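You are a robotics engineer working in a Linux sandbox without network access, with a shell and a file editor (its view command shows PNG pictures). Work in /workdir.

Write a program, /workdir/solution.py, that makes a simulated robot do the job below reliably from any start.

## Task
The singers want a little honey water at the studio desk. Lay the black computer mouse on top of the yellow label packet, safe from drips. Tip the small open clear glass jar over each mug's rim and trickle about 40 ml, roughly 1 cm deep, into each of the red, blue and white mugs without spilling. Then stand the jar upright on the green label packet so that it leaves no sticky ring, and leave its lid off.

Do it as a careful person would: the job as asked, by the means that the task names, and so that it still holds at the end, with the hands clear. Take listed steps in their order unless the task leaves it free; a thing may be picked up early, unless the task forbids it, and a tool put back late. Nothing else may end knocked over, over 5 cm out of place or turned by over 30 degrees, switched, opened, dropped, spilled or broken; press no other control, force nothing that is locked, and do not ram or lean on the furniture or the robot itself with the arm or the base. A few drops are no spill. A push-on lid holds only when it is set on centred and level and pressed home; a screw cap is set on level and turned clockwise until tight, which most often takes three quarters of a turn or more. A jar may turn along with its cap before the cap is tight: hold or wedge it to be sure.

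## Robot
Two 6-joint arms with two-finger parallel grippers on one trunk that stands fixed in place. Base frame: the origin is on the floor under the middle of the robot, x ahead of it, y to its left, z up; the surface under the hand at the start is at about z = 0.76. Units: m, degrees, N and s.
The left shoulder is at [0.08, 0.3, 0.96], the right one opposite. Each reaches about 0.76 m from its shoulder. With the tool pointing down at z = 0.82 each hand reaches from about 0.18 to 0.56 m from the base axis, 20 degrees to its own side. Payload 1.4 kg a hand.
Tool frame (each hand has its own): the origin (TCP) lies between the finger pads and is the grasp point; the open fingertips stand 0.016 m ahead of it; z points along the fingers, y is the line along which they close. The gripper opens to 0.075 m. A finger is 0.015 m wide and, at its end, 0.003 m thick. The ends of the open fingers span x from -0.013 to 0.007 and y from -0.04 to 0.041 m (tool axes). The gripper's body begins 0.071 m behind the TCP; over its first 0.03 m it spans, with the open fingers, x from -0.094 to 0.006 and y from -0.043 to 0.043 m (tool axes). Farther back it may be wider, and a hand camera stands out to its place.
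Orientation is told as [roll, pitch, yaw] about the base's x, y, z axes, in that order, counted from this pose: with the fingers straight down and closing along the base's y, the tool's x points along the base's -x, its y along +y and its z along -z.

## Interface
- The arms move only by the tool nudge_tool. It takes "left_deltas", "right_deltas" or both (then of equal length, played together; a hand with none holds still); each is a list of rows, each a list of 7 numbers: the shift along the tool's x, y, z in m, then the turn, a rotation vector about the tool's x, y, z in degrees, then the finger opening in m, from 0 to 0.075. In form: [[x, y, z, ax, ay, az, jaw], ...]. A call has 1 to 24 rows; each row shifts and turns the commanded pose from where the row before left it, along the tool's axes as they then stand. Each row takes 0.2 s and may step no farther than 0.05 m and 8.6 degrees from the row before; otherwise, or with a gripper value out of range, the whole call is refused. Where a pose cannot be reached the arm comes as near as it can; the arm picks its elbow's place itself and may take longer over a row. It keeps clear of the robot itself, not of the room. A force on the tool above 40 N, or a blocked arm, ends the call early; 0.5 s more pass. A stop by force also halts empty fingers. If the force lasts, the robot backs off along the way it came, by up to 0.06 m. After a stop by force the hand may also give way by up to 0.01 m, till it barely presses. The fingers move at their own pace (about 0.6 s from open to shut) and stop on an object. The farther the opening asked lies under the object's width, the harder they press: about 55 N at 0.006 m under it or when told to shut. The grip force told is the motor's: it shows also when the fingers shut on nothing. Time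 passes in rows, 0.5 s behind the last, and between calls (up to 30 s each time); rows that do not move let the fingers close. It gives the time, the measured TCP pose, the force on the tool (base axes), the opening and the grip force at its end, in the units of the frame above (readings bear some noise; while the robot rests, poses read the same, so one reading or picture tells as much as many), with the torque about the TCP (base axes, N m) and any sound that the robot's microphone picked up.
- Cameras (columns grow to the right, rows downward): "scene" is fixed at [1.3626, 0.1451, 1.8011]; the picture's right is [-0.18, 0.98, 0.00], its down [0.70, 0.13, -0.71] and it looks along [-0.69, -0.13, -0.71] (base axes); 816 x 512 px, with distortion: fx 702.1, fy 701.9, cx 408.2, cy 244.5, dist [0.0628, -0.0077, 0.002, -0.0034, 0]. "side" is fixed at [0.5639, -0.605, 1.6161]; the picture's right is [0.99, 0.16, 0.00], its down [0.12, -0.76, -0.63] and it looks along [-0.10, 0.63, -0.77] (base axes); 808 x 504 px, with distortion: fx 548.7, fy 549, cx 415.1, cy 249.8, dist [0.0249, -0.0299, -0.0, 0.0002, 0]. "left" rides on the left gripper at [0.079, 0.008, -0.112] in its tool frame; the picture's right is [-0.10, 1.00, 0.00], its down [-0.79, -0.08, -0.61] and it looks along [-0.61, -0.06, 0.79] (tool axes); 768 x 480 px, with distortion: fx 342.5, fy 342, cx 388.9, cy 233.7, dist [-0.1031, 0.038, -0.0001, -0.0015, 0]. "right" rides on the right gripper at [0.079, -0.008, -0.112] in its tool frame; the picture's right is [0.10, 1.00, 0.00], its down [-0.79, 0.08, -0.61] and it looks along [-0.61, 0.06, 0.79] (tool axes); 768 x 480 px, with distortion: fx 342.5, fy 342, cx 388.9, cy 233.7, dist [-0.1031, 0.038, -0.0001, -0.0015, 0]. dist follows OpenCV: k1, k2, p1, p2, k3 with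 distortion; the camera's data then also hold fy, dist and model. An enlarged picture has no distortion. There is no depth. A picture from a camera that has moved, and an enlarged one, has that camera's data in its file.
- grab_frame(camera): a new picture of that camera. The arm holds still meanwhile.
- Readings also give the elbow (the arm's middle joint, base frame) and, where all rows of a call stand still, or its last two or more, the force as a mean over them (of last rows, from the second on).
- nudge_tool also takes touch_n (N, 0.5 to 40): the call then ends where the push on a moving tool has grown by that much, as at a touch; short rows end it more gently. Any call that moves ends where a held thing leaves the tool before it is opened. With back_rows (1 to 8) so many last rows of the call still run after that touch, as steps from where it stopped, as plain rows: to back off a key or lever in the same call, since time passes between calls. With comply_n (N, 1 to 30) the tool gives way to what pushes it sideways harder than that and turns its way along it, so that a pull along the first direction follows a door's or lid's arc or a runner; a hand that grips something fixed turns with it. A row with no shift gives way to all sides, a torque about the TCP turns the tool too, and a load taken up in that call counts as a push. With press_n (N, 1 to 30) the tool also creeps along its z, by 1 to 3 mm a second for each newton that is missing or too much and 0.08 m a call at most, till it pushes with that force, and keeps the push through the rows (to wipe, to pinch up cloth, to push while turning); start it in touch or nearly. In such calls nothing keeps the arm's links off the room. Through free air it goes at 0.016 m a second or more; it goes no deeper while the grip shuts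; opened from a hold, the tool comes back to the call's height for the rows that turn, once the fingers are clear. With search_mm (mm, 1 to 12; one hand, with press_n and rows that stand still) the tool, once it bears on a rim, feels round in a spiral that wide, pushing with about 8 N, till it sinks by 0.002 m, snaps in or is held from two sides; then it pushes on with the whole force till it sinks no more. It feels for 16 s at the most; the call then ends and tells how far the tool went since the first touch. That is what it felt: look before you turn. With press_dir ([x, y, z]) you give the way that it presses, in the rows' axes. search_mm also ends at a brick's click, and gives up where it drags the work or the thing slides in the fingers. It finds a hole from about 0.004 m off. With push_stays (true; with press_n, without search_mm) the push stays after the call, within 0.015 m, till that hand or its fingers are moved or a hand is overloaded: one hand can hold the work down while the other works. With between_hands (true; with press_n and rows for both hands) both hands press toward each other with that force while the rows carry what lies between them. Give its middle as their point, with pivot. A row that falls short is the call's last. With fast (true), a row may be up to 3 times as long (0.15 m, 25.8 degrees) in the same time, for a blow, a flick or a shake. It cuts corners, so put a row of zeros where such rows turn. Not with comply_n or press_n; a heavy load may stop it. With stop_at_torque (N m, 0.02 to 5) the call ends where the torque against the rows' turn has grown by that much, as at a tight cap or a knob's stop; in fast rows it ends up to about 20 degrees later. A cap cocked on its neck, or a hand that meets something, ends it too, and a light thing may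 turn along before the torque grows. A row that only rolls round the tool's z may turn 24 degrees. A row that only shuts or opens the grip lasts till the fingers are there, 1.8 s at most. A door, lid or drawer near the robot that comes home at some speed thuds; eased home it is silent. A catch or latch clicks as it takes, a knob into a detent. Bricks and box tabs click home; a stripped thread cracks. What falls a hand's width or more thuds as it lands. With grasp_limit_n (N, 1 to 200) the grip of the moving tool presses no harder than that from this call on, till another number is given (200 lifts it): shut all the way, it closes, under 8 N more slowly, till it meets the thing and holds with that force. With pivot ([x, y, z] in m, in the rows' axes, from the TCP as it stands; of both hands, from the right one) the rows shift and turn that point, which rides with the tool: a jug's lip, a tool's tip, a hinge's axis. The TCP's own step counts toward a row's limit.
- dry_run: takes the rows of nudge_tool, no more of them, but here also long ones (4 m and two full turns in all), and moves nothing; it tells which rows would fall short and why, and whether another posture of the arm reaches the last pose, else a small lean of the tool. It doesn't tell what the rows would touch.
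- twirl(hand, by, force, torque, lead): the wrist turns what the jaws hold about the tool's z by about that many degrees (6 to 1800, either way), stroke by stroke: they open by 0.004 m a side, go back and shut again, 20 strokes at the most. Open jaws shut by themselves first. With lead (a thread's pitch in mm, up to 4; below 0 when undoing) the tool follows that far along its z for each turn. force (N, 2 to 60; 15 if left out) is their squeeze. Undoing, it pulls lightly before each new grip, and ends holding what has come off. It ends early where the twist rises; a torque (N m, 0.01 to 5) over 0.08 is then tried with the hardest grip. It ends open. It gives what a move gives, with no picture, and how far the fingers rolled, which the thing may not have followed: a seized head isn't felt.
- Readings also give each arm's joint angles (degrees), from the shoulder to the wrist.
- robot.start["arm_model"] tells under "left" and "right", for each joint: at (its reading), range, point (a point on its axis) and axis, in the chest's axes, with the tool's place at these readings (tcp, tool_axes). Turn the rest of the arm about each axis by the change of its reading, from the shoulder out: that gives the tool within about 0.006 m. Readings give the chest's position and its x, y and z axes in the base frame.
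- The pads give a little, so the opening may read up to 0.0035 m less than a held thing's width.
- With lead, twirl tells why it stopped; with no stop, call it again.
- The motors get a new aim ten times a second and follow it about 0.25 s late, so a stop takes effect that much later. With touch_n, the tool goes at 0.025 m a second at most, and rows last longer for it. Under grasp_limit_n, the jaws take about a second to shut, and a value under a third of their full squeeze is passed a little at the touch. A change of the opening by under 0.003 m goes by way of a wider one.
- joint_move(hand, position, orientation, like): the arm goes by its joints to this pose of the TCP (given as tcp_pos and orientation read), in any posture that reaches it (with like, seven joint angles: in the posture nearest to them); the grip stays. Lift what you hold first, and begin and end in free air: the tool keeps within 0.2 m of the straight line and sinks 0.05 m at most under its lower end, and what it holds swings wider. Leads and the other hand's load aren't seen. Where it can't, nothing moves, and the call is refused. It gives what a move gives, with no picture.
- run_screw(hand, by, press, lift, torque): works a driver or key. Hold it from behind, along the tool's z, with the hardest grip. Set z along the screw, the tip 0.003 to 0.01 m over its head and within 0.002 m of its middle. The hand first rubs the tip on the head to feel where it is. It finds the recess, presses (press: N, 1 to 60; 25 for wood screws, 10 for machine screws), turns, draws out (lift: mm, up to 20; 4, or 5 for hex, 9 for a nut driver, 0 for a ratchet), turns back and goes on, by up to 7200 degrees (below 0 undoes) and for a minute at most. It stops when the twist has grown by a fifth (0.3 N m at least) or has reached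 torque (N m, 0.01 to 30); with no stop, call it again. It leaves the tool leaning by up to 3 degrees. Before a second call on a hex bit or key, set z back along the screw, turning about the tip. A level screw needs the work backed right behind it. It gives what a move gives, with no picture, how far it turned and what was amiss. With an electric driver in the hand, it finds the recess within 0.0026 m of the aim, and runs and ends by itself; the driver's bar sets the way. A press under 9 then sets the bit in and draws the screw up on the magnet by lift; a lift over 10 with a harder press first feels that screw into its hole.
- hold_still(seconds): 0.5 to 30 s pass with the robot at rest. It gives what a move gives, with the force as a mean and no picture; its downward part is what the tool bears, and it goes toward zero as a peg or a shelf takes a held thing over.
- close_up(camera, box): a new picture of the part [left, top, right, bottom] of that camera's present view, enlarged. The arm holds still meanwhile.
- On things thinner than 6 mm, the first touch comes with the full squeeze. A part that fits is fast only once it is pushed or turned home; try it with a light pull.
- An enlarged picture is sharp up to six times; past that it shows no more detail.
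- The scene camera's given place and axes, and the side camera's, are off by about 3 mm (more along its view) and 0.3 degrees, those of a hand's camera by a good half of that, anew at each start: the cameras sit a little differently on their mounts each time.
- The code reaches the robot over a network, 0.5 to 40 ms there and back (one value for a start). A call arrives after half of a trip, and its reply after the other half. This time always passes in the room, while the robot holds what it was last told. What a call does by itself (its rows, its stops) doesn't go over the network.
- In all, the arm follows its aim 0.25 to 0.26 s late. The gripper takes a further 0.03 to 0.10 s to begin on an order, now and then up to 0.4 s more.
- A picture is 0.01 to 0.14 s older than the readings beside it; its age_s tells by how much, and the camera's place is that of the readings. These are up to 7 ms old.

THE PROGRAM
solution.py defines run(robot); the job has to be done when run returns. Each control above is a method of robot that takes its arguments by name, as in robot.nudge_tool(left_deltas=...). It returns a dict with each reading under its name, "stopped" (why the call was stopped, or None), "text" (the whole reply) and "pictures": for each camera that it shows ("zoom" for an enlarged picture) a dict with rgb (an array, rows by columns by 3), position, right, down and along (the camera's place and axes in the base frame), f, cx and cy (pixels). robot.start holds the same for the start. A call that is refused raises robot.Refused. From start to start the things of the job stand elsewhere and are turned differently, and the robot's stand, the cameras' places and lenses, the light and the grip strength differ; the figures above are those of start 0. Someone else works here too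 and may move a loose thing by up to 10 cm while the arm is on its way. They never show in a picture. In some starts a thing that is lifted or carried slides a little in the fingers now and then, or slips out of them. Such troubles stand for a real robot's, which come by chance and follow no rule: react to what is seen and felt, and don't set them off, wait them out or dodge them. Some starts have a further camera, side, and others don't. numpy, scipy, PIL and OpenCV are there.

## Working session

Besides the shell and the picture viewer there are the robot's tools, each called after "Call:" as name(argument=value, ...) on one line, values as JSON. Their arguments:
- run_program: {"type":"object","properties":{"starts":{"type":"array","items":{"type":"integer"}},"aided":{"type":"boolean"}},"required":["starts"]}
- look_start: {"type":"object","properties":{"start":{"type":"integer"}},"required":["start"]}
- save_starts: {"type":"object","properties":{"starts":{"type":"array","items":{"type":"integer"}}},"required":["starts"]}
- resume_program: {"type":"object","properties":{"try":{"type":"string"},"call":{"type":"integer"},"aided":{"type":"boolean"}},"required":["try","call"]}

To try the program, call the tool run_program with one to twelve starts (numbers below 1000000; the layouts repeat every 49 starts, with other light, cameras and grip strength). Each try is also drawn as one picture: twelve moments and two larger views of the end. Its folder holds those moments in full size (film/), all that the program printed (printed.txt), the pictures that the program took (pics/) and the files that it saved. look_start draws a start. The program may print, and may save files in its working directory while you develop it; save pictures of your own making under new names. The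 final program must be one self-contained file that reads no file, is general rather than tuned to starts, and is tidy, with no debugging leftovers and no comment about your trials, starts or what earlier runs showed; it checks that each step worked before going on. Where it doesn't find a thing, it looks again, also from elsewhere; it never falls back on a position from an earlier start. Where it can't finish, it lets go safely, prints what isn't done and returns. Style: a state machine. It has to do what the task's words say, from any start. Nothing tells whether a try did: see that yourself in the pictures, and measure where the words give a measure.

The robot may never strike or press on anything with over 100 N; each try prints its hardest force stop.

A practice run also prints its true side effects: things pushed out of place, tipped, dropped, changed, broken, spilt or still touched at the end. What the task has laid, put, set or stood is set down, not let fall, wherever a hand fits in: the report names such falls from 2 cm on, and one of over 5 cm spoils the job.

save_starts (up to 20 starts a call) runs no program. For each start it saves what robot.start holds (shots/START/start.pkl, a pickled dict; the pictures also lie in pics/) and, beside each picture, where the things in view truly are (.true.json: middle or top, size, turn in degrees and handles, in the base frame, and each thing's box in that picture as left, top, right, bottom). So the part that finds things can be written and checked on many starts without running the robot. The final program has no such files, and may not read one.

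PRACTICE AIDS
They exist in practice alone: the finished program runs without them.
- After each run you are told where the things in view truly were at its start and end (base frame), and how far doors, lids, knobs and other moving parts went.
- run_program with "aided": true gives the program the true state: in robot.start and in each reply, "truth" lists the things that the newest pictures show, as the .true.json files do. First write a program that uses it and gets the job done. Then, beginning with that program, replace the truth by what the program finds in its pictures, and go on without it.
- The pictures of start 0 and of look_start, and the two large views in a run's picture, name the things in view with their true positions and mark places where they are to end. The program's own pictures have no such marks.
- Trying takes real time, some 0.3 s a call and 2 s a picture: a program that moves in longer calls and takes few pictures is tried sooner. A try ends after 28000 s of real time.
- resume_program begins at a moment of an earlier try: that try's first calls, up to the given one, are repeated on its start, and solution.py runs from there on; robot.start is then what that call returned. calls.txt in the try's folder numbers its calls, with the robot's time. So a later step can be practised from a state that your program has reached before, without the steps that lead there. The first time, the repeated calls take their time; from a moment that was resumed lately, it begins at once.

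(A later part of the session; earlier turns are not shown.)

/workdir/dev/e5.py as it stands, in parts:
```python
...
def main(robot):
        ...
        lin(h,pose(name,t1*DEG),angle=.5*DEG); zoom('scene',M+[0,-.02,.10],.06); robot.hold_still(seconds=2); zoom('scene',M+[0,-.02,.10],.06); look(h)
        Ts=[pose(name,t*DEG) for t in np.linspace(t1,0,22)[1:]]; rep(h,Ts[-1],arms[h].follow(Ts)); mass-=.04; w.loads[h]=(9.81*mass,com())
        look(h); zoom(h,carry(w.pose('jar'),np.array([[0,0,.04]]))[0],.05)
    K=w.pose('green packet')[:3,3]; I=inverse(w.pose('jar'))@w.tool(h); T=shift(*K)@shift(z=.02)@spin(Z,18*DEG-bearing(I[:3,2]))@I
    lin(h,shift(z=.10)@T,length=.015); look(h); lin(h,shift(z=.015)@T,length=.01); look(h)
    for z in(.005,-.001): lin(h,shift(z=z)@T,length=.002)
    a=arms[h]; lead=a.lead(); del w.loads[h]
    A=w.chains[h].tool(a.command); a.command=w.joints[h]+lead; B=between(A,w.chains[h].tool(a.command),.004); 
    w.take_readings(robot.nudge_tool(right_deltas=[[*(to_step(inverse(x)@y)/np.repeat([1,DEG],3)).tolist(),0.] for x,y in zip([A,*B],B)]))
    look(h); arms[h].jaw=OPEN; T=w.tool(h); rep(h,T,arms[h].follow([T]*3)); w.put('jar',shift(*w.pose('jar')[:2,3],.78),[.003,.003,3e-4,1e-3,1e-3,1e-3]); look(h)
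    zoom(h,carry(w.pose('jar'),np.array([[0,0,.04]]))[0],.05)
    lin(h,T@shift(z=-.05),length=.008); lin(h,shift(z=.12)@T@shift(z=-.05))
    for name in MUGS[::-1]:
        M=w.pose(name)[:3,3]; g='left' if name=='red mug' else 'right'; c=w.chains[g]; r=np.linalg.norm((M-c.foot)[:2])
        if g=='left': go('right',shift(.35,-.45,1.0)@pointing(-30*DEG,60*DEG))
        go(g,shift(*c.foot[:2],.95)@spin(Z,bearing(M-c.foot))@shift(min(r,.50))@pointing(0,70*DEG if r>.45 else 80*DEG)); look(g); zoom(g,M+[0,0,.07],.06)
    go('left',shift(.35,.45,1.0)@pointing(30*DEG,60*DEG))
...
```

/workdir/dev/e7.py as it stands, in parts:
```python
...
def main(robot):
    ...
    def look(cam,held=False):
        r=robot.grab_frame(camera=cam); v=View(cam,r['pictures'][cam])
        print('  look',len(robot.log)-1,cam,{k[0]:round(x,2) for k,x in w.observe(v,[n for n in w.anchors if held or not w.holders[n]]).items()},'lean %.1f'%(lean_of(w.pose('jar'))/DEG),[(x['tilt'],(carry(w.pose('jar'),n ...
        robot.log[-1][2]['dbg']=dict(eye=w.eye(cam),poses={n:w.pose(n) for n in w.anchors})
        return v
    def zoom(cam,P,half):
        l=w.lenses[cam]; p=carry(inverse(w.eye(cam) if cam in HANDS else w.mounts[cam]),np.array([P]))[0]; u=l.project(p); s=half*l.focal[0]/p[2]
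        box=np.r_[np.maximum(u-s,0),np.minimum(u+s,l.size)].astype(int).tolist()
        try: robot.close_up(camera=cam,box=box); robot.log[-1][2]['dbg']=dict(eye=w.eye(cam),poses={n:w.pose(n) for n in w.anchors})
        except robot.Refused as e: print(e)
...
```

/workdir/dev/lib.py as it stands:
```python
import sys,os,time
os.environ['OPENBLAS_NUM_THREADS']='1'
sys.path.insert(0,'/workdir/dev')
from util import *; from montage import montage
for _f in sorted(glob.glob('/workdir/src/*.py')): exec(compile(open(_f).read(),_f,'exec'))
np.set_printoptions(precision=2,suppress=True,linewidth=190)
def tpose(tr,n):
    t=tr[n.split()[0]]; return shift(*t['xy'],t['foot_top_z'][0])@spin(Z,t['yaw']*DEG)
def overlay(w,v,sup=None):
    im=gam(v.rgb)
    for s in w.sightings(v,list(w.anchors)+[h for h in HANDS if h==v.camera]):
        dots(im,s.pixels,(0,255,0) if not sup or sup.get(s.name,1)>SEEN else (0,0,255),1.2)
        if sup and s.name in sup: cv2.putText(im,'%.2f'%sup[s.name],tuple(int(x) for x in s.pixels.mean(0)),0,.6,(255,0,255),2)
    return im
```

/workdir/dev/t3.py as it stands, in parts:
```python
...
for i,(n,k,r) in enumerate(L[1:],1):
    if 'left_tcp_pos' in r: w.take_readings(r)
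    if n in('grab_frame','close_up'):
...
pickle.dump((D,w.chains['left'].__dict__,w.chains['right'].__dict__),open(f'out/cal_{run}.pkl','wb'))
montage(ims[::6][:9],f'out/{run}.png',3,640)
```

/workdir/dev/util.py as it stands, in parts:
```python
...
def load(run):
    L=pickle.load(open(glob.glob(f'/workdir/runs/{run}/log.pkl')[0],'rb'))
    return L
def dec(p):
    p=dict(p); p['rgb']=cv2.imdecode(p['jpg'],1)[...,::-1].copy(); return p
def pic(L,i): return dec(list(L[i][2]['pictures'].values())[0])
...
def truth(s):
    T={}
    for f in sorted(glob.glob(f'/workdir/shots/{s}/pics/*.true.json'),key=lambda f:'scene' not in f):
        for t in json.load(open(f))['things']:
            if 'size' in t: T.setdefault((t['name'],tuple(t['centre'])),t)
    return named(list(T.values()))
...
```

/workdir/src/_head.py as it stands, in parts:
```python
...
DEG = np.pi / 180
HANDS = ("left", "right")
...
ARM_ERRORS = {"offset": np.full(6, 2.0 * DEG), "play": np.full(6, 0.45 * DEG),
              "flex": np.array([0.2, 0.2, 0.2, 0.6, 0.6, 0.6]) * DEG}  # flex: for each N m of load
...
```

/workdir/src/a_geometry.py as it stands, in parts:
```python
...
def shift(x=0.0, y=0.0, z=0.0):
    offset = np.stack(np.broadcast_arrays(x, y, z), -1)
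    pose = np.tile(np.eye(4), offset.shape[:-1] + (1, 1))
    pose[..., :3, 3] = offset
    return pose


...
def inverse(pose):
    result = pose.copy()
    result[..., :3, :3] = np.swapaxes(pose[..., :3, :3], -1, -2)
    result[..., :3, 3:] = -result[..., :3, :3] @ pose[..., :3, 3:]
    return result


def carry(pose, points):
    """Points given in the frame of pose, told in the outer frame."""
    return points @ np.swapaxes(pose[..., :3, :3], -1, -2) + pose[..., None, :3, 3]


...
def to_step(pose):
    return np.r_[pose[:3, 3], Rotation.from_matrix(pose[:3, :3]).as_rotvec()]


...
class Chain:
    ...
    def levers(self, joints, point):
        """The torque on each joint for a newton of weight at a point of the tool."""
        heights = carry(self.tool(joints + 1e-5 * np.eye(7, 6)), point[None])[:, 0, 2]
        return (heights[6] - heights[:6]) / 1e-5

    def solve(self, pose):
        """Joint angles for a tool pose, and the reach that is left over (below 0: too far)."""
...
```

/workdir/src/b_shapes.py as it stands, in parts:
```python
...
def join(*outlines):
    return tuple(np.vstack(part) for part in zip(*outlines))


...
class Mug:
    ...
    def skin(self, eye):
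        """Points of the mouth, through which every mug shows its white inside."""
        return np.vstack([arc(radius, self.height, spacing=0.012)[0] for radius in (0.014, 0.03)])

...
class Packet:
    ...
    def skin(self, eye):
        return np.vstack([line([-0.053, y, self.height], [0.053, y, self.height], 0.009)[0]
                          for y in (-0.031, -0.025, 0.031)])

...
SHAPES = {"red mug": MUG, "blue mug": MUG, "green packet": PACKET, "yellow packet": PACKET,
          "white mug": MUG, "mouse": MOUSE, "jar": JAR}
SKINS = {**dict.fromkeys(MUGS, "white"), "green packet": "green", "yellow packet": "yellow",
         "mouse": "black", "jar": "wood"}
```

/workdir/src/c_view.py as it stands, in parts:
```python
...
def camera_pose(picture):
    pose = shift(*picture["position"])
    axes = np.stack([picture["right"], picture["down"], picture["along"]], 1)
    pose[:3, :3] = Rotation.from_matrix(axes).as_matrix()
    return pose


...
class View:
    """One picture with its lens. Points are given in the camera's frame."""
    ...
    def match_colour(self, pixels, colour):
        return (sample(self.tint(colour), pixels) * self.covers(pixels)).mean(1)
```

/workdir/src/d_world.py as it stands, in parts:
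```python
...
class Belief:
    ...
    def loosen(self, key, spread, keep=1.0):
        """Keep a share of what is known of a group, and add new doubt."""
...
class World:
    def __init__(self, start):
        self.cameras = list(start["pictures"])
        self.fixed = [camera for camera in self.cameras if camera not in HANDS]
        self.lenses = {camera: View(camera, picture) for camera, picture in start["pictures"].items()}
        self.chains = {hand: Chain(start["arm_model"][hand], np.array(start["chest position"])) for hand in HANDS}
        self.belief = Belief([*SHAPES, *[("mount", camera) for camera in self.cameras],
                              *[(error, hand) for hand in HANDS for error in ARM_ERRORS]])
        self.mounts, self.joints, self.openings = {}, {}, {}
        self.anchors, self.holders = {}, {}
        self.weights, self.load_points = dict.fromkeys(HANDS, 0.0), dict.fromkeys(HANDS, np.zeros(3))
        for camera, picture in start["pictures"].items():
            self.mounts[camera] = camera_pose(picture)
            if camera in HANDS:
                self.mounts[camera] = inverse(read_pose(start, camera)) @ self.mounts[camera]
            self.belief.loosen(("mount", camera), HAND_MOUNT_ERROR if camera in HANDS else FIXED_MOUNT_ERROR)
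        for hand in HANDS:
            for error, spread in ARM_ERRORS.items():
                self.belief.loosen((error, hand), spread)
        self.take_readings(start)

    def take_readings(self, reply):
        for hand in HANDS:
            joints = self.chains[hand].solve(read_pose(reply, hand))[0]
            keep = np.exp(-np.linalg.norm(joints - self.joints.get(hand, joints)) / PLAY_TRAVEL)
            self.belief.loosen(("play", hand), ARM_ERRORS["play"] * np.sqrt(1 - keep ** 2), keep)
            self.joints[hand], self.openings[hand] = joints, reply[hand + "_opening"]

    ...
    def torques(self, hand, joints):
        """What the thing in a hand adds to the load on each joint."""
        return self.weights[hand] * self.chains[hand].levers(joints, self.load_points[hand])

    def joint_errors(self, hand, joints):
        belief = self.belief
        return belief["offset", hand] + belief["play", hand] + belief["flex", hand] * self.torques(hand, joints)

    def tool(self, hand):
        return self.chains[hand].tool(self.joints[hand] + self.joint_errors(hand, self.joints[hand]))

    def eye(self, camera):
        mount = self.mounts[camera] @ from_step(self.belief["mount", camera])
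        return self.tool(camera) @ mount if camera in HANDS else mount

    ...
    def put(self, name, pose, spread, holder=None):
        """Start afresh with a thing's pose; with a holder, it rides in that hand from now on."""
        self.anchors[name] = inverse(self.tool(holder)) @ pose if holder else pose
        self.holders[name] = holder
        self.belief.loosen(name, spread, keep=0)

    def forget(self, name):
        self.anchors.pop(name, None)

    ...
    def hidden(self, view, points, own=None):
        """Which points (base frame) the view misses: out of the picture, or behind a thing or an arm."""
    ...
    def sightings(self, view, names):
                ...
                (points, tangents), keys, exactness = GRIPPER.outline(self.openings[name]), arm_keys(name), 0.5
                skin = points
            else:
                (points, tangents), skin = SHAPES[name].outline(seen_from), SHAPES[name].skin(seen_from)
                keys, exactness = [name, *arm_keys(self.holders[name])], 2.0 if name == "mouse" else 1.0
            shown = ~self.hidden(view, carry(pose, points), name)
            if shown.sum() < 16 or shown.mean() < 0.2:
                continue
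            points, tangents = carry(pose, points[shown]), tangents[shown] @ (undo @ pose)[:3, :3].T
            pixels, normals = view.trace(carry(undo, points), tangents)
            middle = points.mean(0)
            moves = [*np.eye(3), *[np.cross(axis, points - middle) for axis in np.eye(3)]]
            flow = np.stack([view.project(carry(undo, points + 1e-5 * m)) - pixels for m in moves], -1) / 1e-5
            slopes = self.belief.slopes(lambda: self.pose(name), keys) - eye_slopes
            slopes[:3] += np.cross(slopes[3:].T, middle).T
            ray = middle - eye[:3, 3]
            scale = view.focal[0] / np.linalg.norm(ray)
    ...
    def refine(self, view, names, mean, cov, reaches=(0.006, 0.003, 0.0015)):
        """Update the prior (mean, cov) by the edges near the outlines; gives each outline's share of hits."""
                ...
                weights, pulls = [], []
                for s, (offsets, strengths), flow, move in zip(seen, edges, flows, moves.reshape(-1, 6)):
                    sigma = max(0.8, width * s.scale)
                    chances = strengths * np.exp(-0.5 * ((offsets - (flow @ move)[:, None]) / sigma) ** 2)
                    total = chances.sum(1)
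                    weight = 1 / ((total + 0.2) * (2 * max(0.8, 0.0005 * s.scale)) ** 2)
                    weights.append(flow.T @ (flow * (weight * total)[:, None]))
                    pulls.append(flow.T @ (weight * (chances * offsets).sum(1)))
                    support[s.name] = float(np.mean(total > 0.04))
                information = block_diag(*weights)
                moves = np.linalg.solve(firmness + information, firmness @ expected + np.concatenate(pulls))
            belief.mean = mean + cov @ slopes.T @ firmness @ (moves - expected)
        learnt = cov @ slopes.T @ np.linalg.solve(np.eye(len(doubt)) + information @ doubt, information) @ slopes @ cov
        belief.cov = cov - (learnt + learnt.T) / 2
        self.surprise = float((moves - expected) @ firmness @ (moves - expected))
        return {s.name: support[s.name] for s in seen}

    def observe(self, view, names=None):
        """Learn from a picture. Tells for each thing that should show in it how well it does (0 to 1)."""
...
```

View /workdir/out/m1.png

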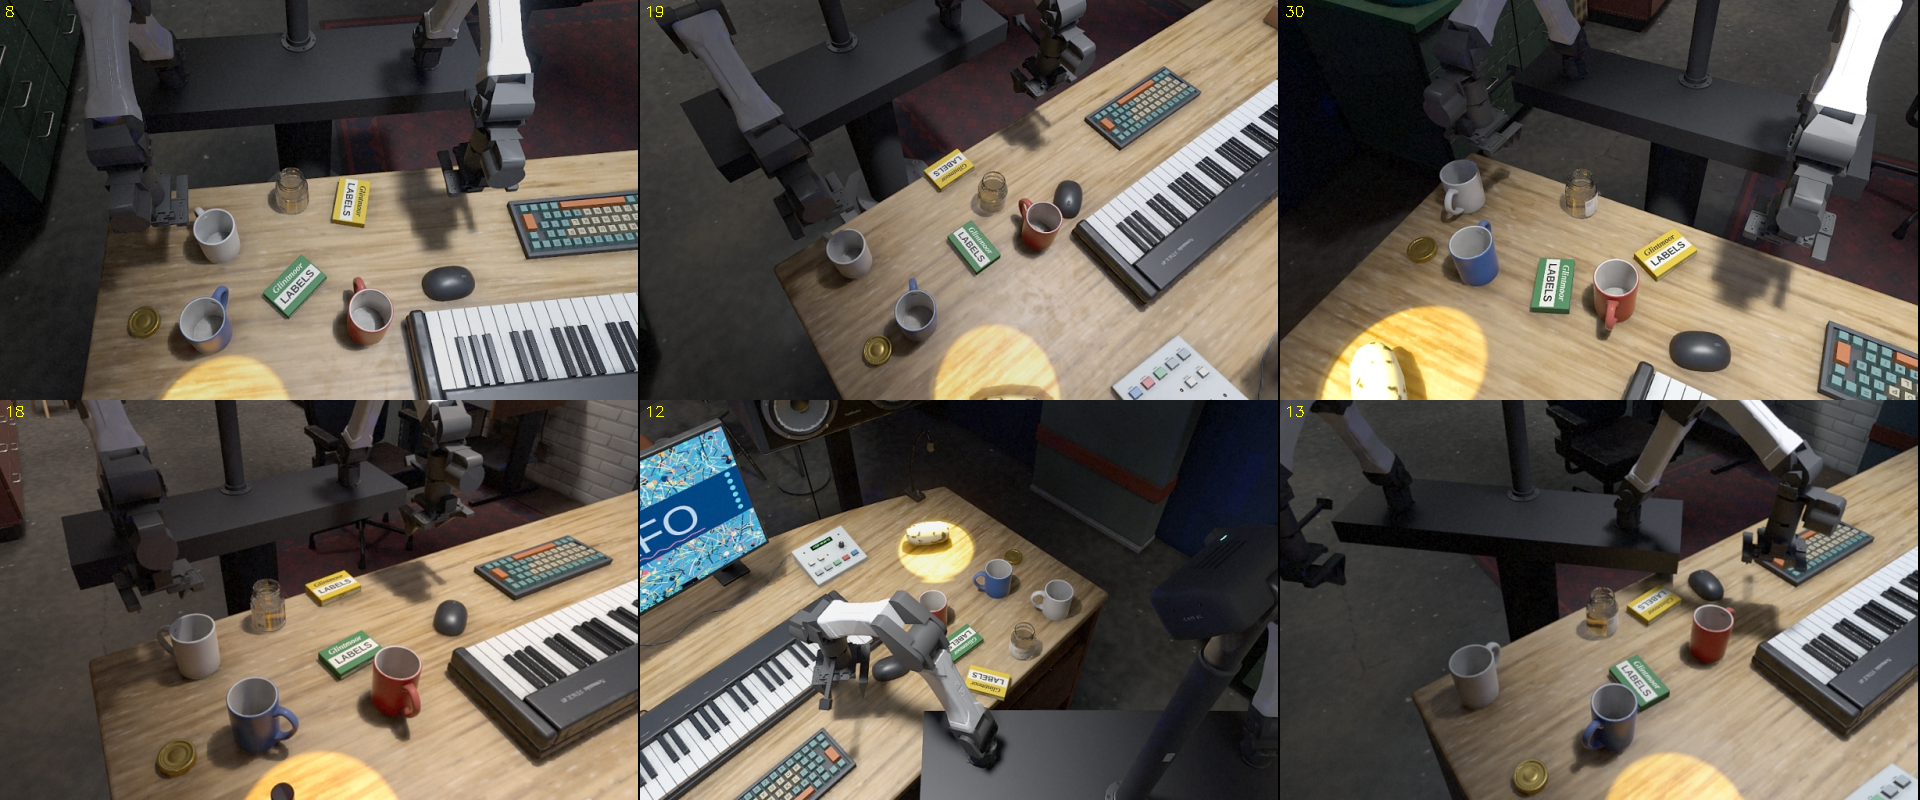

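```bash
cd /workdir && python3 - <<'E'
p='src/d_world.py'; s=open(p).read()
s=s.replace("""                    support[s.name] = float(np.mean(total > 0.04))
""","""                    support[s.name] = float(np.mean(total > 0.04))
                    self.extra[s.name] = (np.mean(total > 0.1), np.mean(np.minimum(total, .4))/.4, view.match_colour(s.skin[None], SKINS[s.name])[0] if s.name in SKINS else 0, s.share, len(total))
""").replace("        self.anchors, self.holders = {}, {}\n","        self.anchors, self.holders = {}, {}\n        self.extra = {}\n")
s=s.replace("""            points, tangents = carry(pose, points[shown])""","""            skin = skin[~self.hidden(view, carry(pose, skin), name) | (np.arange(len(skin)) == 0)]
            points, tangents = carry(pose, points[shown])""")
open(p,'w').write(s)
E
cat > dev/t5.py <<'E'
from lib import *
import copy
rng=np.random.default_rng(0); R=[]
for run in sys.argv[2:]:
    L=load(run); st=dict(L[0][2]); st['pictures']={c:dec(p) for c,p in st['pictures'].items()}
    w=World(st); tr=truth(int(run.split('start')[1])%49)
    for n in SHAPES: w.put(n,tpose(tr,n),[2e-3,2e-3,2e-4,1e-3,1e-3,.02])
    for i,(n,k,r) in enumerate(L[1:],1):
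        if 'left_tcp_pos' in r:
            w.take_readings(r); ld=r.get('dbg',{}).get('load')
            if ld and 'right_deltas' in k: w.weights['right'],w.load_points['right']=ld
            if r['right_opening']<.072 and run>'006': w.forget('jar')
        if n=='grab_frame' or n=='close_up' and run<'006':
            v=View(k['camera'],pic(L,i)); kind=('hand' if v.camera in HANDS else 'fix')+n[0]
            S=[s.name for s in w.sightings(v,list(w.anchors))]
            for g in rng.permutation(S)[:2]:
                m,c,A=w.belief.mean.copy(),w.belief.cov.copy(),w.anchors[g]; a=rng.uniform(0,7); d=rng.uniform(.03,.1)
                w.anchors[g]=shift(d*np.cos(a),d*np.sin(a))@A; sup=w.observe(v)
                if g in sup: R.append((0,kind,g,sup[g],*w.extra[g],w.surprise,run,i))
                w.belief.mean,w.belief.cov,w.anchors[g]=m,c,A
            sup=w.observe(v)
            for g in sup: R.append((1,kind,g,sup[g],*w.extra[g],w.surprise,run,i))
pickle.dump(R,open(f'out/ghost{sys.argv[1]}.pkl','wb'))
E
time (python3 dev/t5.py 0 004_start1 004_start14 005_start8 009_start147 010_start0 010_start245 & python3 dev/t5.py 1 004_start18 005_start20 009_start196 010_start49 010_start98; wait)
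cat > dev/t5b.py <<'E'
from lib import *
R=sum([pickle.load(open(f'out/ghost{k}.pkl','rb')) for k in(0,1)],[])
for kind in('handg','fixc'):
  for g in('mug','packet','mouse','jar'):
    for real in(1,0):
        a=np.array([r[3:9] for r in R if r[0]==real and r[1]==kind and g in r[2]])
        if len(a): print(kind,g,real,len(a),*np.percentile(a,[1,5,50] if real else [50,90,98],axis=0).T[:4], np.percentile(a[:,5],[50,95]))
E
python3 dev/t5b.py
```

```text
Still running in the background as job /tmp/bash_jobs.1000/98a25d31c0cd (pid 3231).
```

```bash
cat /tmp/bash_jobs.1000/98a25d31c0cd/std*
```

```text
real	11m5.814s
user	18m15.414s
sys	0m1.760s
handg mug 1 506 [0.19 0.42 0.86] [0.16 0.34 0.84] [0.15 0.32 0.79] [0.   0.   0.89] [104. 125.]
handg mug 0 215 [0.31 0.48 0.61] [0.23 0.4  0.56] [0.19 0.36 0.5 ] [0.29 0.82 1.  ] [ 92. 125.]
handg packet 1 313 [0.19 0.52 0.95] [0.06 0.46 0.94] [0.06 0.42 0.91] [0.   0.06 0.96] [130. 154.]
handg packet 0 137 [0.33 0.63 0.7 ] [0.28 0.61 0.69] [0.26 0.56 0.64] [0.13 0.66 0.95] [140. 154.]
handg mouse 1 116 [0.5  0.58 0.94] [0.4  0.53 0.94] [0.36 0.46 0.92] [0.47 0.49 0.69] [63. 72.]
handg mouse 0 49 [0.28 0.44 0.85] [0.19 0.45 0.8 ] [0.17 0.39 0.81] [0.29 0.66 0.72] [57. 72.]
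handg jar 1 116 [0.65 0.76 0.85] [0.63 0.69 0.81] [0.59 0.64 0.76] [0.   0.21 0.74] [118. 120.]
handg jar 0 39 [0.28 0.44 0.48] [0.22 0.34 0.43] [0.18 0.28 0.39] [0.67 0.97 1.  ] [ 95. 120.]
fixc mug 1 68 [0.82 0.88 0.97] [0.75 0.83 0.95] [0.69 0.74 0.9 ] [0.   0.18 1.  ] [125. 125.]
fixc mug 0 40 [0.19 0.34 0.57] [0.1  0.26 0.46] [0.09 0.22 0.35] [0.18 0.61 0.79] [ 97. 125.]
fixc packet 1 54 [0.95 0.97 1.  ] [0.95 0.97 1.  ] [0.92 0.95 0.99] [0.83 0.87 1.  ] [ 92.5 154. ]
fixc packet 0 30 [0.23 0.42 0.64] [0.16 0.38 0.61] [0.13 0.37 0.58] [0.08 0.52 0.8 ] [119.5 154. ]
fixc mouse 1 23 [0.61 0.73 0.83] [0.42 0.49 0.73] [0.27 0.32 0.66] [0.39 0.71 0.88] [72. 72.]
fixc mouse 0 12 [0.14 0.26 0.32] [0.03 0.14 0.2 ] [0.04 0.07 0.12] [0.33 0.5  0.53] [61.5 72. ]
fixc jar 1 32 [0.83 0.84 0.93] [0.72 0.8  0.89] [0.67 0.73 0.84] [0.   0.09 0.73] [108. 120.]
fixc jar 0 21 [0.18 0.35 0.4 ] [0.14 0.25 0.31] [0.11 0.2  0.21] [0.68 0.95 1.  ] [ 99. 120.]
```

```bash
cd /workdir && python3 - <<'E'
import sys; sys.path.insert(0,'dev')
from lib import *
R=sum([pickle.load(open(f'out/ghost{k}.pkl','rb')) for k in(0,1)],[])
f=lambda r:print(r[0],r[1],r[2],np.array(r[3:9]),'%.0f'%r[9],r[10][2:],r[11])
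for r in R:
    if r[0] and (r[-2]<'006' or r[-1]<21) and r[3]<.63: f(r)
print()
for r in R:
    if not r[0] and r[3]>.62: f(r)
print(np.percentile([r[9] for r in R if r[0]],[50,90,99,100]))
for g in('mug','packet','mouse','jar'): print(g,np.percentile([r[3] for r in R if r[0] and g in r[2] and r[1]=='handg' and (r[-2]<'006' or r[-1]<21) and r[7]>.6],[1,5,20,50]))
E
```

```text
1 handg green packet [ 0.5   0.39  0.34  0.94  0.55 84.  ] 38 4_start1 20
1 handg blue mug [ 0.19  0.15  0.09  1.    0.42 52.  ] 38 4_start1 20
1 handg white mug [ 0.    0.    0.    0.    0.22 28.  ] 38 4_start1 20
1 handg jar [  0.47   0.37   0.33   0.9    0.99 119.  ] 38 4_start1 20
1 handg mouse [ 0.5   0.49  0.42  0.55  1.   72.  ] 52 4_start1 22
1 handg mouse [ 0.51  0.44  0.39  0.48  1.   72.  ] 34 4_start1 24
1 handg mouse [ 0.55  0.43  0.39  0.52  0.81 58.  ] 34 4_start1 26
1 handc mouse [ 0.62  0.54  0.52  0.74  0.72 52.  ] 9 4_start1 31
1 handg mouse [ 0.58  0.54  0.47  0.52  0.67 48.  ] 14 4_start1 33
1 handg mouse [ 0.5   0.39  0.36  0.72  0.64 46.  ] 11 4_start14 26
1 fixc mouse [ 0.57  0.48  0.3   0.86  0.29 21.  ] 0 4_start14 35
1 handg mouse [ 0.62  0.55  0.46  0.82  0.78 56.  ] 6 5_start8 32
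1 handg blue mug [ 0.57  0.57  0.55  0.63  0.38 47.  ] 7 5_start8 42
1 handg blue mug [ 0.51  0.51  0.5   0.18  0.31 39.  ] 7 5_start8 50
1 handg red mug [ 0.63  0.58  0.52  0.87  0.47 59.  ] 9 5_start8 95
1 handg white mug [ 0.61  0.56  0.5   0.8   0.29 36.  ] 9 9_start147 14
1 handg red mug [  0.6    0.54   0.52   0.     1.   125.  ] 3 0_start0 16
1 handg red mug [  0.6    0.58   0.52   0.     1.   125.  ] 2 0_start0 18
1 handg blue mug [  0.57   0.49   0.47   0.     1.   125.  ] 6 0_start0 20
1 handg red mug [  0.54   0.51   0.5    0.     0.9  112.  ] 6 0_start0 20
1 handg red mug [  0.63   0.6    0.54   0.     0.84 105.  ] 7 0_start245 18
1 handg blue mug [  0.62   0.6    0.59   0.     0.85 106.  ] 5 0_start245 20
1 handg mouse [ 0.53  0.5   0.45  0.73  0.5  36.  ] 12 5_start20 30
1 handg mouse [ 0.62  0.56  0.48  0.82  1.   72.  ] 10 5_start20 36
1 handg red mug [ 0.59  0.53  0.51  0.75  0.26 32.  ] 10 5_start20 51
1 handg mouse [ 0.44  0.29  0.26  0.96  1.   72.  ] 7 5_start20 64
1 handg mouse [ 0.61  0.56  0.5   0.89  1.   72.  ] 14 5_start20 75
1 handg white mug [ 0.62  0.62  0.6   1.    0.3  37.  ] 11 5_start20 116
1 handg red mug [  0.62   0.6    0.57   0.     1.   125.  ] 2 0_start98 18
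1 handg blue mug [  0.62   0.58   0.52   0.     1.   125.  ] 3 0_start98 20
1 handg red mug [  0.62   0.56   0.52   0.     0.94 117.  ] 3 0_start98 20

0 handg red mug [  0.64   0.56   0.5    0.49   0.89 111.  ] 67 4_start1 20
0 fixc yellow packet [ 0.65  0.65  0.57  0.91  0.36 55.  ] 9 4_start1 36
0 handg yellow packet [  0.62   0.61   0.59   0.7    1.   154.  ] 16 4_start14 24
0 fixc yellow packet [  0.62   0.59   0.58   0.33   0.83 128.  ] 6 5_start8 16
0 fixc red mug [ 0.67  0.59  0.5   0.35  0.53 66.  ] 7 5_start8 18
0 handg blue mug [ 0.71  0.7   0.65  1.    0.64 80.  ] 18 9_start147 25
0 handg mouse [ 0.95  0.91  0.89  0.5   0.31 22.  ] 39 9_start147 28
0 handg mouse [ 0.85  0.8   0.81  0.61  0.28 20.  ] 40 9_start147 41
0 handg green packet [  0.67   0.62   0.59   0.05   1.   154.  ] 10 0_start0 22
0 handg green packet [  0.64   0.58   0.53   0.     1.   154.  ] 21 0_start0 25
0 handg green packet [  0.65   0.64   0.62   0.38   0.67 103.  ] 11 0_start0 39
0 handg green packet [  0.68   0.61   0.57   0.46   0.67 103.  ] 6 0_start0 47
0 handg green packet [ 0.74  0.73  0.72  0.89  0.5  77.  ] 15 0_start0 63
0 handg green packet [ 0.68  0.63  0.59  0.    0.49 76.  ] 15 0_start245 67
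0 handg green packet [  0.66   0.55   0.5    0.     1.   154.  ] 16 4_start18 26
0 handg yellow packet [ 0.65  0.65  0.53  0.6   0.22 34.  ] 19 4_start18 30
0 handc blue mug [ 0.73  0.66  0.62  0.05  0.62 77.  ] 17 4_start18 34
0 handg green packet [ 0.68  0.58  0.45  0.01  0.62 95.  ] 8 9_start196 14
0 handg blue mug [ 0.62  0.54  0.43  0.5   0.49 61.  ] 27 9_start196 46
0 handg blue mug [ 0.78  0.78  0.6   0.03  0.32 40.  ] 12 9_start196 57
0 handg green packet [  0.7    0.64   0.6    0.39   1.   154.  ] 7 9_start196 57
0 handg red mug [  0.69   0.62   0.56   0.71   1.   125.  ] 6 9_start196 60
0 handg green packet [  0.66   0.62   0.57   0.68   0.88 136.  ] 8 9_start196 83
0 handg green packet [  0.73   0.68   0.6    0.01   1.   154.  ] 16 9_start196 85
0 handg green packet [  0.69   0.64   0.56   0.38   0.94 144.  ] 10 0_start49 67
0 handg green packet [  0.68   0.58   0.5    0.25   1.   154.  ] 11 0_start98 67
[10.01 17.73 34.   52.49]
mug [0.6  0.65 0.76 0.87]
packet [0.86 0.92 0.94 0.96]
mouse [0.48 0.52 0.73 0.94]
jar [0.64 0.76 0.81 0.84]
```

```bash
cd /workdir && sed -i 's/ims\[::6\]\[:9\]/ims[:6]/' dev/t3.py && python3 dev/t3.py 004_start1 | cut -c1-170
```

```text
17 l 0.9s 99879    11 dq [-0.8  2.1 -2.   3.1  1.1 -1.4] d [-4.7 -2.3 -2.9  1.1  3.2  0.7] sd [1.7 2.8 0.3]
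18 r 1.2s 9989899  15 dq [ 0.2  2.  -2.2  2.4 -1.  -0.5] d [-1.3 -2.2 -1.5 -1.   2.2  0.6] sd [1.1 1.3 0.2]
20 l 2.4s 581057   38 dq [ 0.9  4.2 -1.4  5.4  1.6 -0.8] d [ -5.6  23.5 -31.9   6.9   4.8   2.1] sd [2.  2.2 0.3]
22 l 2.8s 7398899  52 dq [ 1.1  4.7 -8.1  6.7  1.3  0.7] d [13.8  5.   1.1  3.4  1.2  1. ] sd [0.6 0.9 0.2]
24 l 2.5s 898895   42 dq [ 1.6  3.7 -4.1  5.9  0.5  0.7] d [  7.4  13.  -13.2   4.7   3.2   1.3] sd [0.7 0.8 0.2]
26 l 1.1s 8999788  52 dq [ 2.1  2.6 -2.8  5.5 -0.3  0.9] d [  8.1  16.1 -16.2   4.7   3.1   1.3] sd [0.7 0.5 0.2]
27 l 0.7s 988       9 dq [ 2.2  2.6 -2.7  5.3 -0.3  1. ] d [  8.3  16.3 -16.3   4.6   3.    1.3] sd [0.6 0.4 0.2]
30 r 1.1s 9899899  11 dq [ 0.2  2.2 -2.5  2.7 -1.  -0.5] d [-1.3 -2.3 -1.2 -1.   2.4  0.7] sd [0.9 1.  0.2]
31 r 0.9s 998957    6 dq [ 0.2  2.2 -2.4  2.7 -1.  -0.5] d [-1.3 -2.3 -1.3 -1.   2.4  0.7] sd [0.7 0.9 0.2]
33 l 0.9s 989787   22 dq [ 2.3  2.5 -2.5  5.  -0.6  1. ] d [  8.8  16.8 -16.9   4.4   2.9   1.2] sd [0.7 0.4 0.2]
34 l 0.6s 899      10 dq [ 2.4  2.4 -2.5  5.  -0.7  1.2] d [  8.8  17.1 -16.8   4.4   2.9   1.1] sd [0.6 0.4 0.1]
scene [-4.72 -0.63  0.26  0.28 -0.08 -0.31]
right [ 0.42  0.48 -0.81  0.04  0.02  0.  ]
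left [-0.31  0.36  1.06  0.24 -0.17 -0.19]
side [ 1.76 -2.71 -1.45 -0.24 -0.2  -0.32]
```

View /workdir/out/004_start1.png

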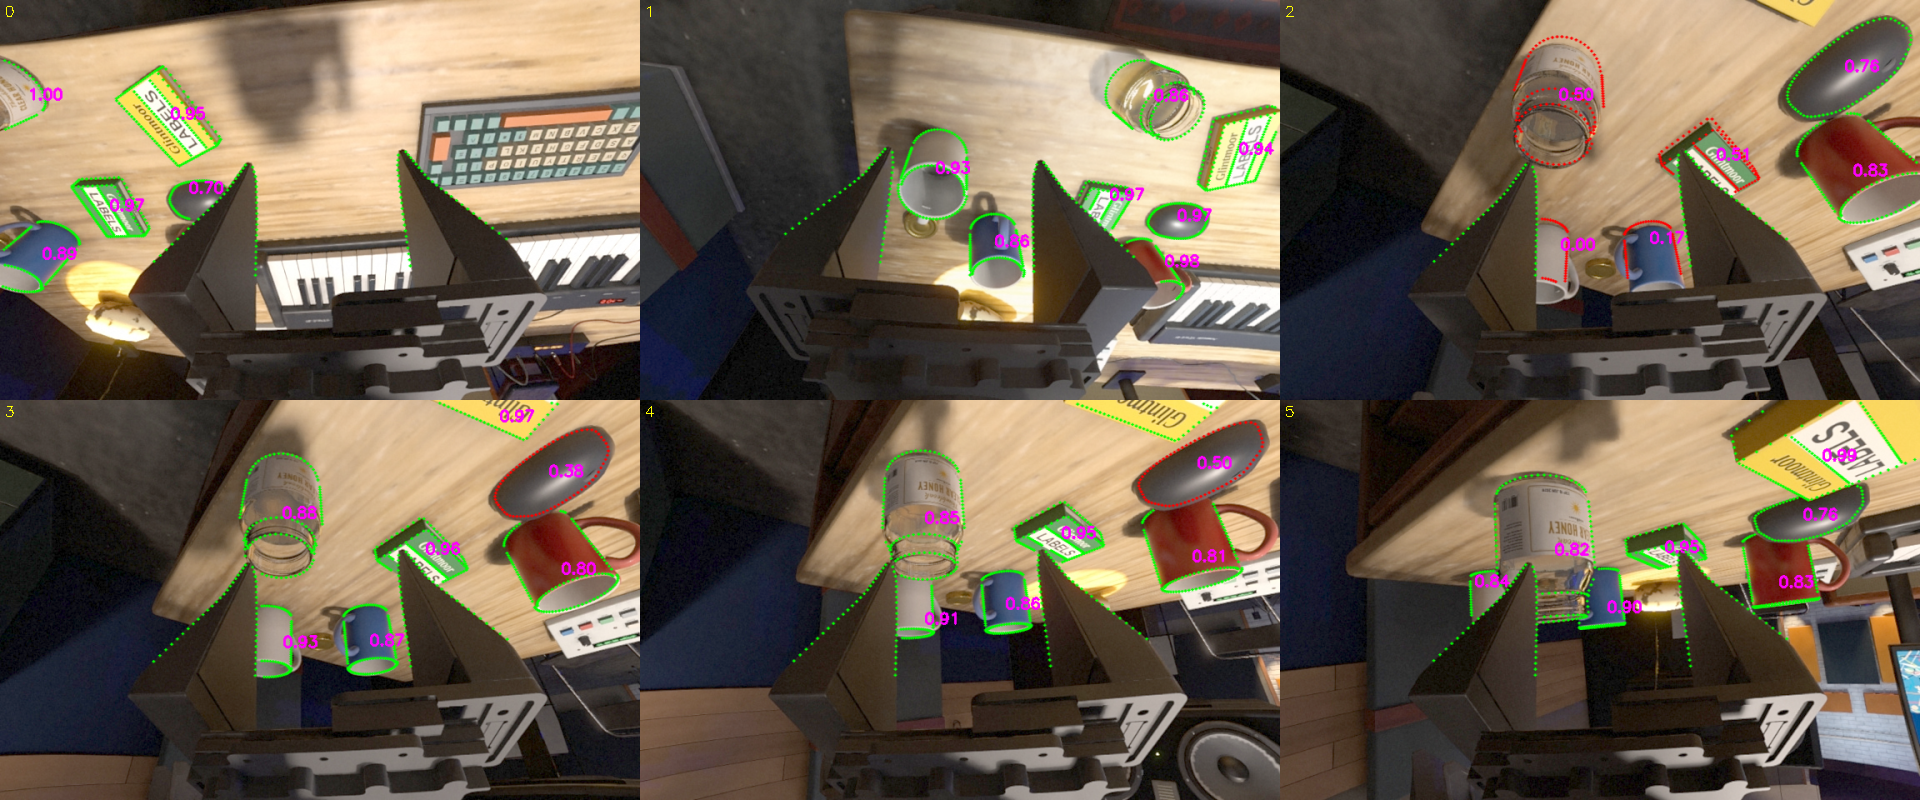

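```bash
cd /workdir && cat > dev/t6.py <<'E'
from lib import *
for run in sys.argv[1:]:
    L=load(run); st=dict(L[0][2]); st['pictures']={c:dec(p) for c,p in st['pictures'].items()}
    w=World(st); tr=truth(int(run.split('start')[1])%49); D=[]; hist={h:[w.joints[h]] for h in HANDS}
    for n in SHAPES: w.put(n,tpose(tr,n),[5e-4,5e-4,2e-4,1e-3,1e-3,.006])
    for i,(n,k,r) in enumerate(L[1:],1):
        if 'left_tcp_pos' in r:
            w.take_readings(r); ld=r.get('dbg',{}).get('load')
            for h in HANDS: hist[h].append(w.joints[h])
            if ld and 'right_deltas' in k: w.weights['right'],w.load_points['right']=ld
            if r['right_opening']<.072 and run>'006': w.forget('jar')
        if n=='grab_frame' and k['camera'] in HANDS:
            h=k['camera']; v=View(h,pic(L,i)); w.belief.loosen(('play',h),np.full(6,.8*DEG)); sup=w.observe(v); good=[g for g in sup if sup[g]>.7]
            if len(good)<2: continue
            m,c=w.belief.mean.copy(),w.belief.cov.copy()
            w.belief.loosen(('play',h),np.full(6,8*DEG)); w.refine(v,good,m.copy(),w.belief.cov,(.003,.0015))
            S=np.zeros((6,len(m)))
            for key,f in(('offset',1),('play',1),('flex',w.torques(h,w.joints[h]))): S[:,w.belief.slots[key,h]]=np.eye(6)*f
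            D.append(dict(h=h,i=i,q=w.joints[h],e=w.joint_errors(h,w.joints[h]),C=S@w.belief.cov@S.T,hist=np.array(hist[h]),tau=w.torques(h,w.joints[h]),g=w.chains[h].levers(w.joints[h],np.array([-.03,0,-.09]))))
            w.belief.mean,w.belief.cov=m,c
    pickle.dump(D,open(f'out/je_{run}.pkl','wb'))
E
time (python3 dev/t6.py 004_start1 004_start14 005_start8 010_start147 010_start0 010_start245 & python3 dev/t6.py 004_start18 005_start20 010_start196 010_start49 010_start98; wait)
python3 - <<'E'
import sys; sys.path.insert(0,'dev')
from lib import *
for r in('004_start1','004_start14','004_start18'):
  for d in pickle.load(open(f'out/je_{r}.pkl','rb')):
    if d['h']=='left': print(r[9:],d['i'],np.round(d['q']/DEG),np.round(d['e']/DEG,1),np.round(np.sqrt(np.diag(d['C']))/DEG,1))
E
```

```text
1 17 [ -0. -65.  54.  97.  -0.  -0.] [-0.5  3.2 -3.7  4.3  1.1 -1.1] [0.4 0.9 1.7 1.2 0.4 0.5]
1 20 [-47. -33.  13.  91.  -0.  -1.] [ 1.4  5.2 -2.8  7.1  1.   0.7] [0.2 1.9 3.9 2.1 0.3 0.3]
1 22 [-47. -60.  67.  61.   0.  -1.] [ 1.3  5.2 -9.1  7.8  0.9  0.8] [0.3 0.4 0.7 0.6 0.3 0.3]
1 24 [-48. -77.  97.  31.   1.  -2.] [ 1.9  3.2 -2.9  5.2 -0.   1. ] [0.3 0.4 0.5 0.5 0.4 0.3]
1 26 [-54. -72. 111.   3.  17. -15.] [ 2.7  2.6 -2.1  4.7 -1.6  1.4] [0.3 0.4 0.5 0.4 0.4 0.3]
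1 33 [-54. -66. 114.  -6.  17. -15.] [ 2.7  2.3 -2.1  4.8 -1.7  1.2] [0.3 0.4 0.5 0.4 0.3 0.3]
14 17 [ -0. -65.  54. 101.  -0.  -0.] [ 0.3  0.   0.1  0.6 -1.1 -1. ] [0.4 0.8 1.3 0.9 0.3 0.5]
14 20 [-34. -34.  13. 100.  -0.  -2.] [ 0.6  1.1 -1.1  1.2 -0.3 -0.9] [0.2 1.6 3.3 1.8 0.3 0.3]
14 22 [-35. -63.  67.  62.   0.  -3.] [ 0.3  0.2  0.5  0.4  0.1 -0.8] [0.3 0.5 0.7 0.6 0.3 0.3]
14 24 [-35. -79.  97.  34.   1.  -3.] [ 0.4  0.5  0.6  0.3 -0.1 -0.5] [0.3 0.4 0.5 0.5 0.3 0.3]
14 26 [-42. -74. 111.   7.  18. -17.] [ 0.9  0.7  0.1  0.6 -0.9  0.4] [0.3 0.4 0.5 0.5 0.4 0.3]
14 33 [-42. -68. 115.  -3.  18. -17.] [ 1.1  0.7  0.4  0.1 -1.1  0.5] [0.3 0.4 0.5 0.6 0.4 0.3]
18 17 [ -0. -65.  55. 100.   0.   0.] [-1.7  1.2 -2.   1.3  2.7  2.8] [0.4 0.9 1.4 0.9 0.3 0.5]
18 20 [-44. -33.  13. 101.  -0.  -3.] [-2.   2.1 -3.2  1.6  4.4  2.1] [0.2 1.9 3.9 2.2 0.3 0.4]
18 22 [-44. -62.  67.  62.   1.  -3.] [-2.   1.3 -1.7  1.4  4.6  2.5] [0.3 0.5 0.7 0.6 0.3 0.4]
18 24 [-44. -78.  97.  33.   1.  -3.] [-2.1  0.8 -0.6  0.5  4.8  2.7] [0.3 0.5 0.7 0.6 0.4 0.4]
18 26 [-51. -73. 111.   6.  18. -17.] [-1.5  0.8 -1.9  2.5  3.9  2.8] [0.3 0.4 0.5 0.5 0.4 0.3]
18 33 [-51. -67. 114.  -3.  18. -17.] [-1.7  0.9 -0.9  0.9  4.5  3. ] [0.3 0.4 0.5 0.5 0.3 0.3]
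real	2m8.282s
user	4m5.174s
sys	0m0.531s
```

```bash
cd /workdir && python3 - <<'E'
import sys; sys.path.insert(0,'dev')
from lib import *
for run in('004_start1','010_start0'):
    L=load(run); st=dict(L[0][2]); st['pictures']={c:dec(p) for c,p in st['pictures'].items()}; w=World(st); o=[]
    for i,(n,k,r) in enumerate(L[1:],1):
        if 'left_tcp_pos' in r: w.take_readings(r); s=r['stopped']
        if n=='grab_frame' and k['camera'] in HANDS:
            h=k['camera']; d=to_step(inverse(w.eye(h))@camera_pose(r['pictures'][h])); o.append((i,round(np.linalg.norm(d[:3])*1000,1),round(np.linalg.norm(d[3:])/DEG,2)))
    print(run,np.array(o)[:12].T)
# regression of joint errors
def senses(hist,width):
    s=np.zeros(6)
    for a,b in zip(hist,hist[1:]): s=np.clip(s+(b-a)/width,-1,1)
    return s
for f in sorted(glob.glob('out/je_*')):
  D=pickle.load(open(f,'rb'))
  for h in HANDS:
    E=[d for d in D if d['h']==h]
    if len(E)<6: continue
    res={}
    for model in('o','ob','os','og','ot','obs','obsgt'):
        A=np.vstack([np.hstack([{'o':np.eye(6)*3*DEG,'b':np.diag(senses(d['hist'],.7*DEG))*.5*DEG,'s':np.hstack([np.diag(np.sin(d['q'])),np.diag(np.cos(d['q']))])*1.2*DEG,'g':np.diag(d['g']*8)*ARM_ERRORS['flex'],
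           't':np.linalg.pinv(np.array([to_step(inverse(w.chains[h].tool(d['q']))@w.chains[h].tool(d['q']+1e-5*e))/1e-5 for e in np.eye(6)]).T)*np.repeat([.003,1.5*DEG],3)}[m] for m in model]+[np.diag(d['tau'])*ARM_ERRORS['flex']]) for d in E])
        y=np.concatenate([d['e'] for d in E]); best=[]
        for p in(.1,.2,.3,.45,.7,1):
            K=A@A.T+block_diag(*[d['C']*.5+np.eye(6)*(p*DEG)**2 for d in E]); best.append((y@np.linalg.solve(K,y)+np.linalg.slogdet(K/DEG**2)[1],p))
        res[model]=min(best)
    print(f[7:-4],h[0],len(E),' '.join('%s:%.0f/%.2g'%(m,v[0]-res['o'][0],v[1]) for m,v in res.items()))
E
```

```text
004_start1 [[17.   18.   20.   22.   24.   26.   30.   33.  ]
 [ 0.3   0.3   0.5   1.2   0.8   0.6   0.2   0.5 ]
 [ 0.09  0.03  0.24  0.09  0.18  0.05  0.07  0.04]]
010_start0 [[12.   14.   16.   18.   20.   22.   25.   28.   30.   32.   36.   39.  ]
 [ 0.8   1.1   1.5   1.4   1.2   1.2   1.4   0.8   1.8   1.7   1.5   1.2 ]
 [ 0.02  0.08  0.08  0.04  0.03  0.09  0.05  0.06  0.15  0.06  0.07  0.1 ]]
004_start1 l 6 o:0/1 ob:-1/1 os:-6/1 og:-0/1 ot:-5/1 obs:-8/1 obsgt:-10/1
004_start14 l 6 o:0/0.3 ob:4/0.2 os:3/0.2 og:1/0.3 ot:3/0.2 obs:4/0.2 obsgt:6/0.1
004_start18 l 6 o:0/0.45 ob:5/0.45 os:6/0.45 og:0/0.45 ot:-3/0.3 obs:10/0.45 obsgt:10/0.3
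005_start20 l 24 o:0/0.7 ob:13/0.7 os:-15/0.45 og:-10/0.45 ot:5/0.7 obs:-6/0.45 obsgt:2/0.45
005_start20 r 22 o:0/0.1 ob:20/0.1 os:17/0.1 og:-2/0.1 ot:17/0.1 obs:22/0.1 obsgt:38/0.1
005_start8 l 24 o:0/0.2 ob:13/0.2 os:12/0.2 og:-1/0.2 ot:1/0.2 obs:22/0.2 obsgt:31/0.2
005_start8 r 22 o:0/0.3 ob:-15/0.2 os:-22/0.2 og:-1/0.3 ot:-14/0.2 obs:-31/0.2 obsgt:-52/0.1
010_start0 r 11 o:0/0.1 ob:16/0.1 os:8/0.1 og:2/0.1 ot:-2/0.1 obs:24/0.1 obsgt:26/0.1
010_start147 r 12 o:0/0.2 ob:15/0.2 os:-4/0.1 og:-11/0.1 ot:-9/0.1 obs:13/0.1 obsgt:8/0.1
010_start196 r 14 o:0/0.3 ob:8/0.3 os:-9/0.2 og:-6/0.3 ot:-14/0.2 obs:5/0.2 obsgt:13/0.2
010_start245 r 12 o:0/1 ob:-4/1 os:-16/0.7 og:-1/1 ot:-15/0.7 obs:-9/1 obsgt:-17/0.7
010_start49 r 13 o:0/0.1 ob:17/0.1 os:15/0.1 og:-4/0.1 ot:6/0.1 obs:31/0.1 obsgt:39/0.1
010_start98 r 13 o:0/0.2 ob:9/0.1 os:11/0.1 og:1/0.2 ot:-5/0.1 obs:20/0.1 obsgt:16/0.1
```

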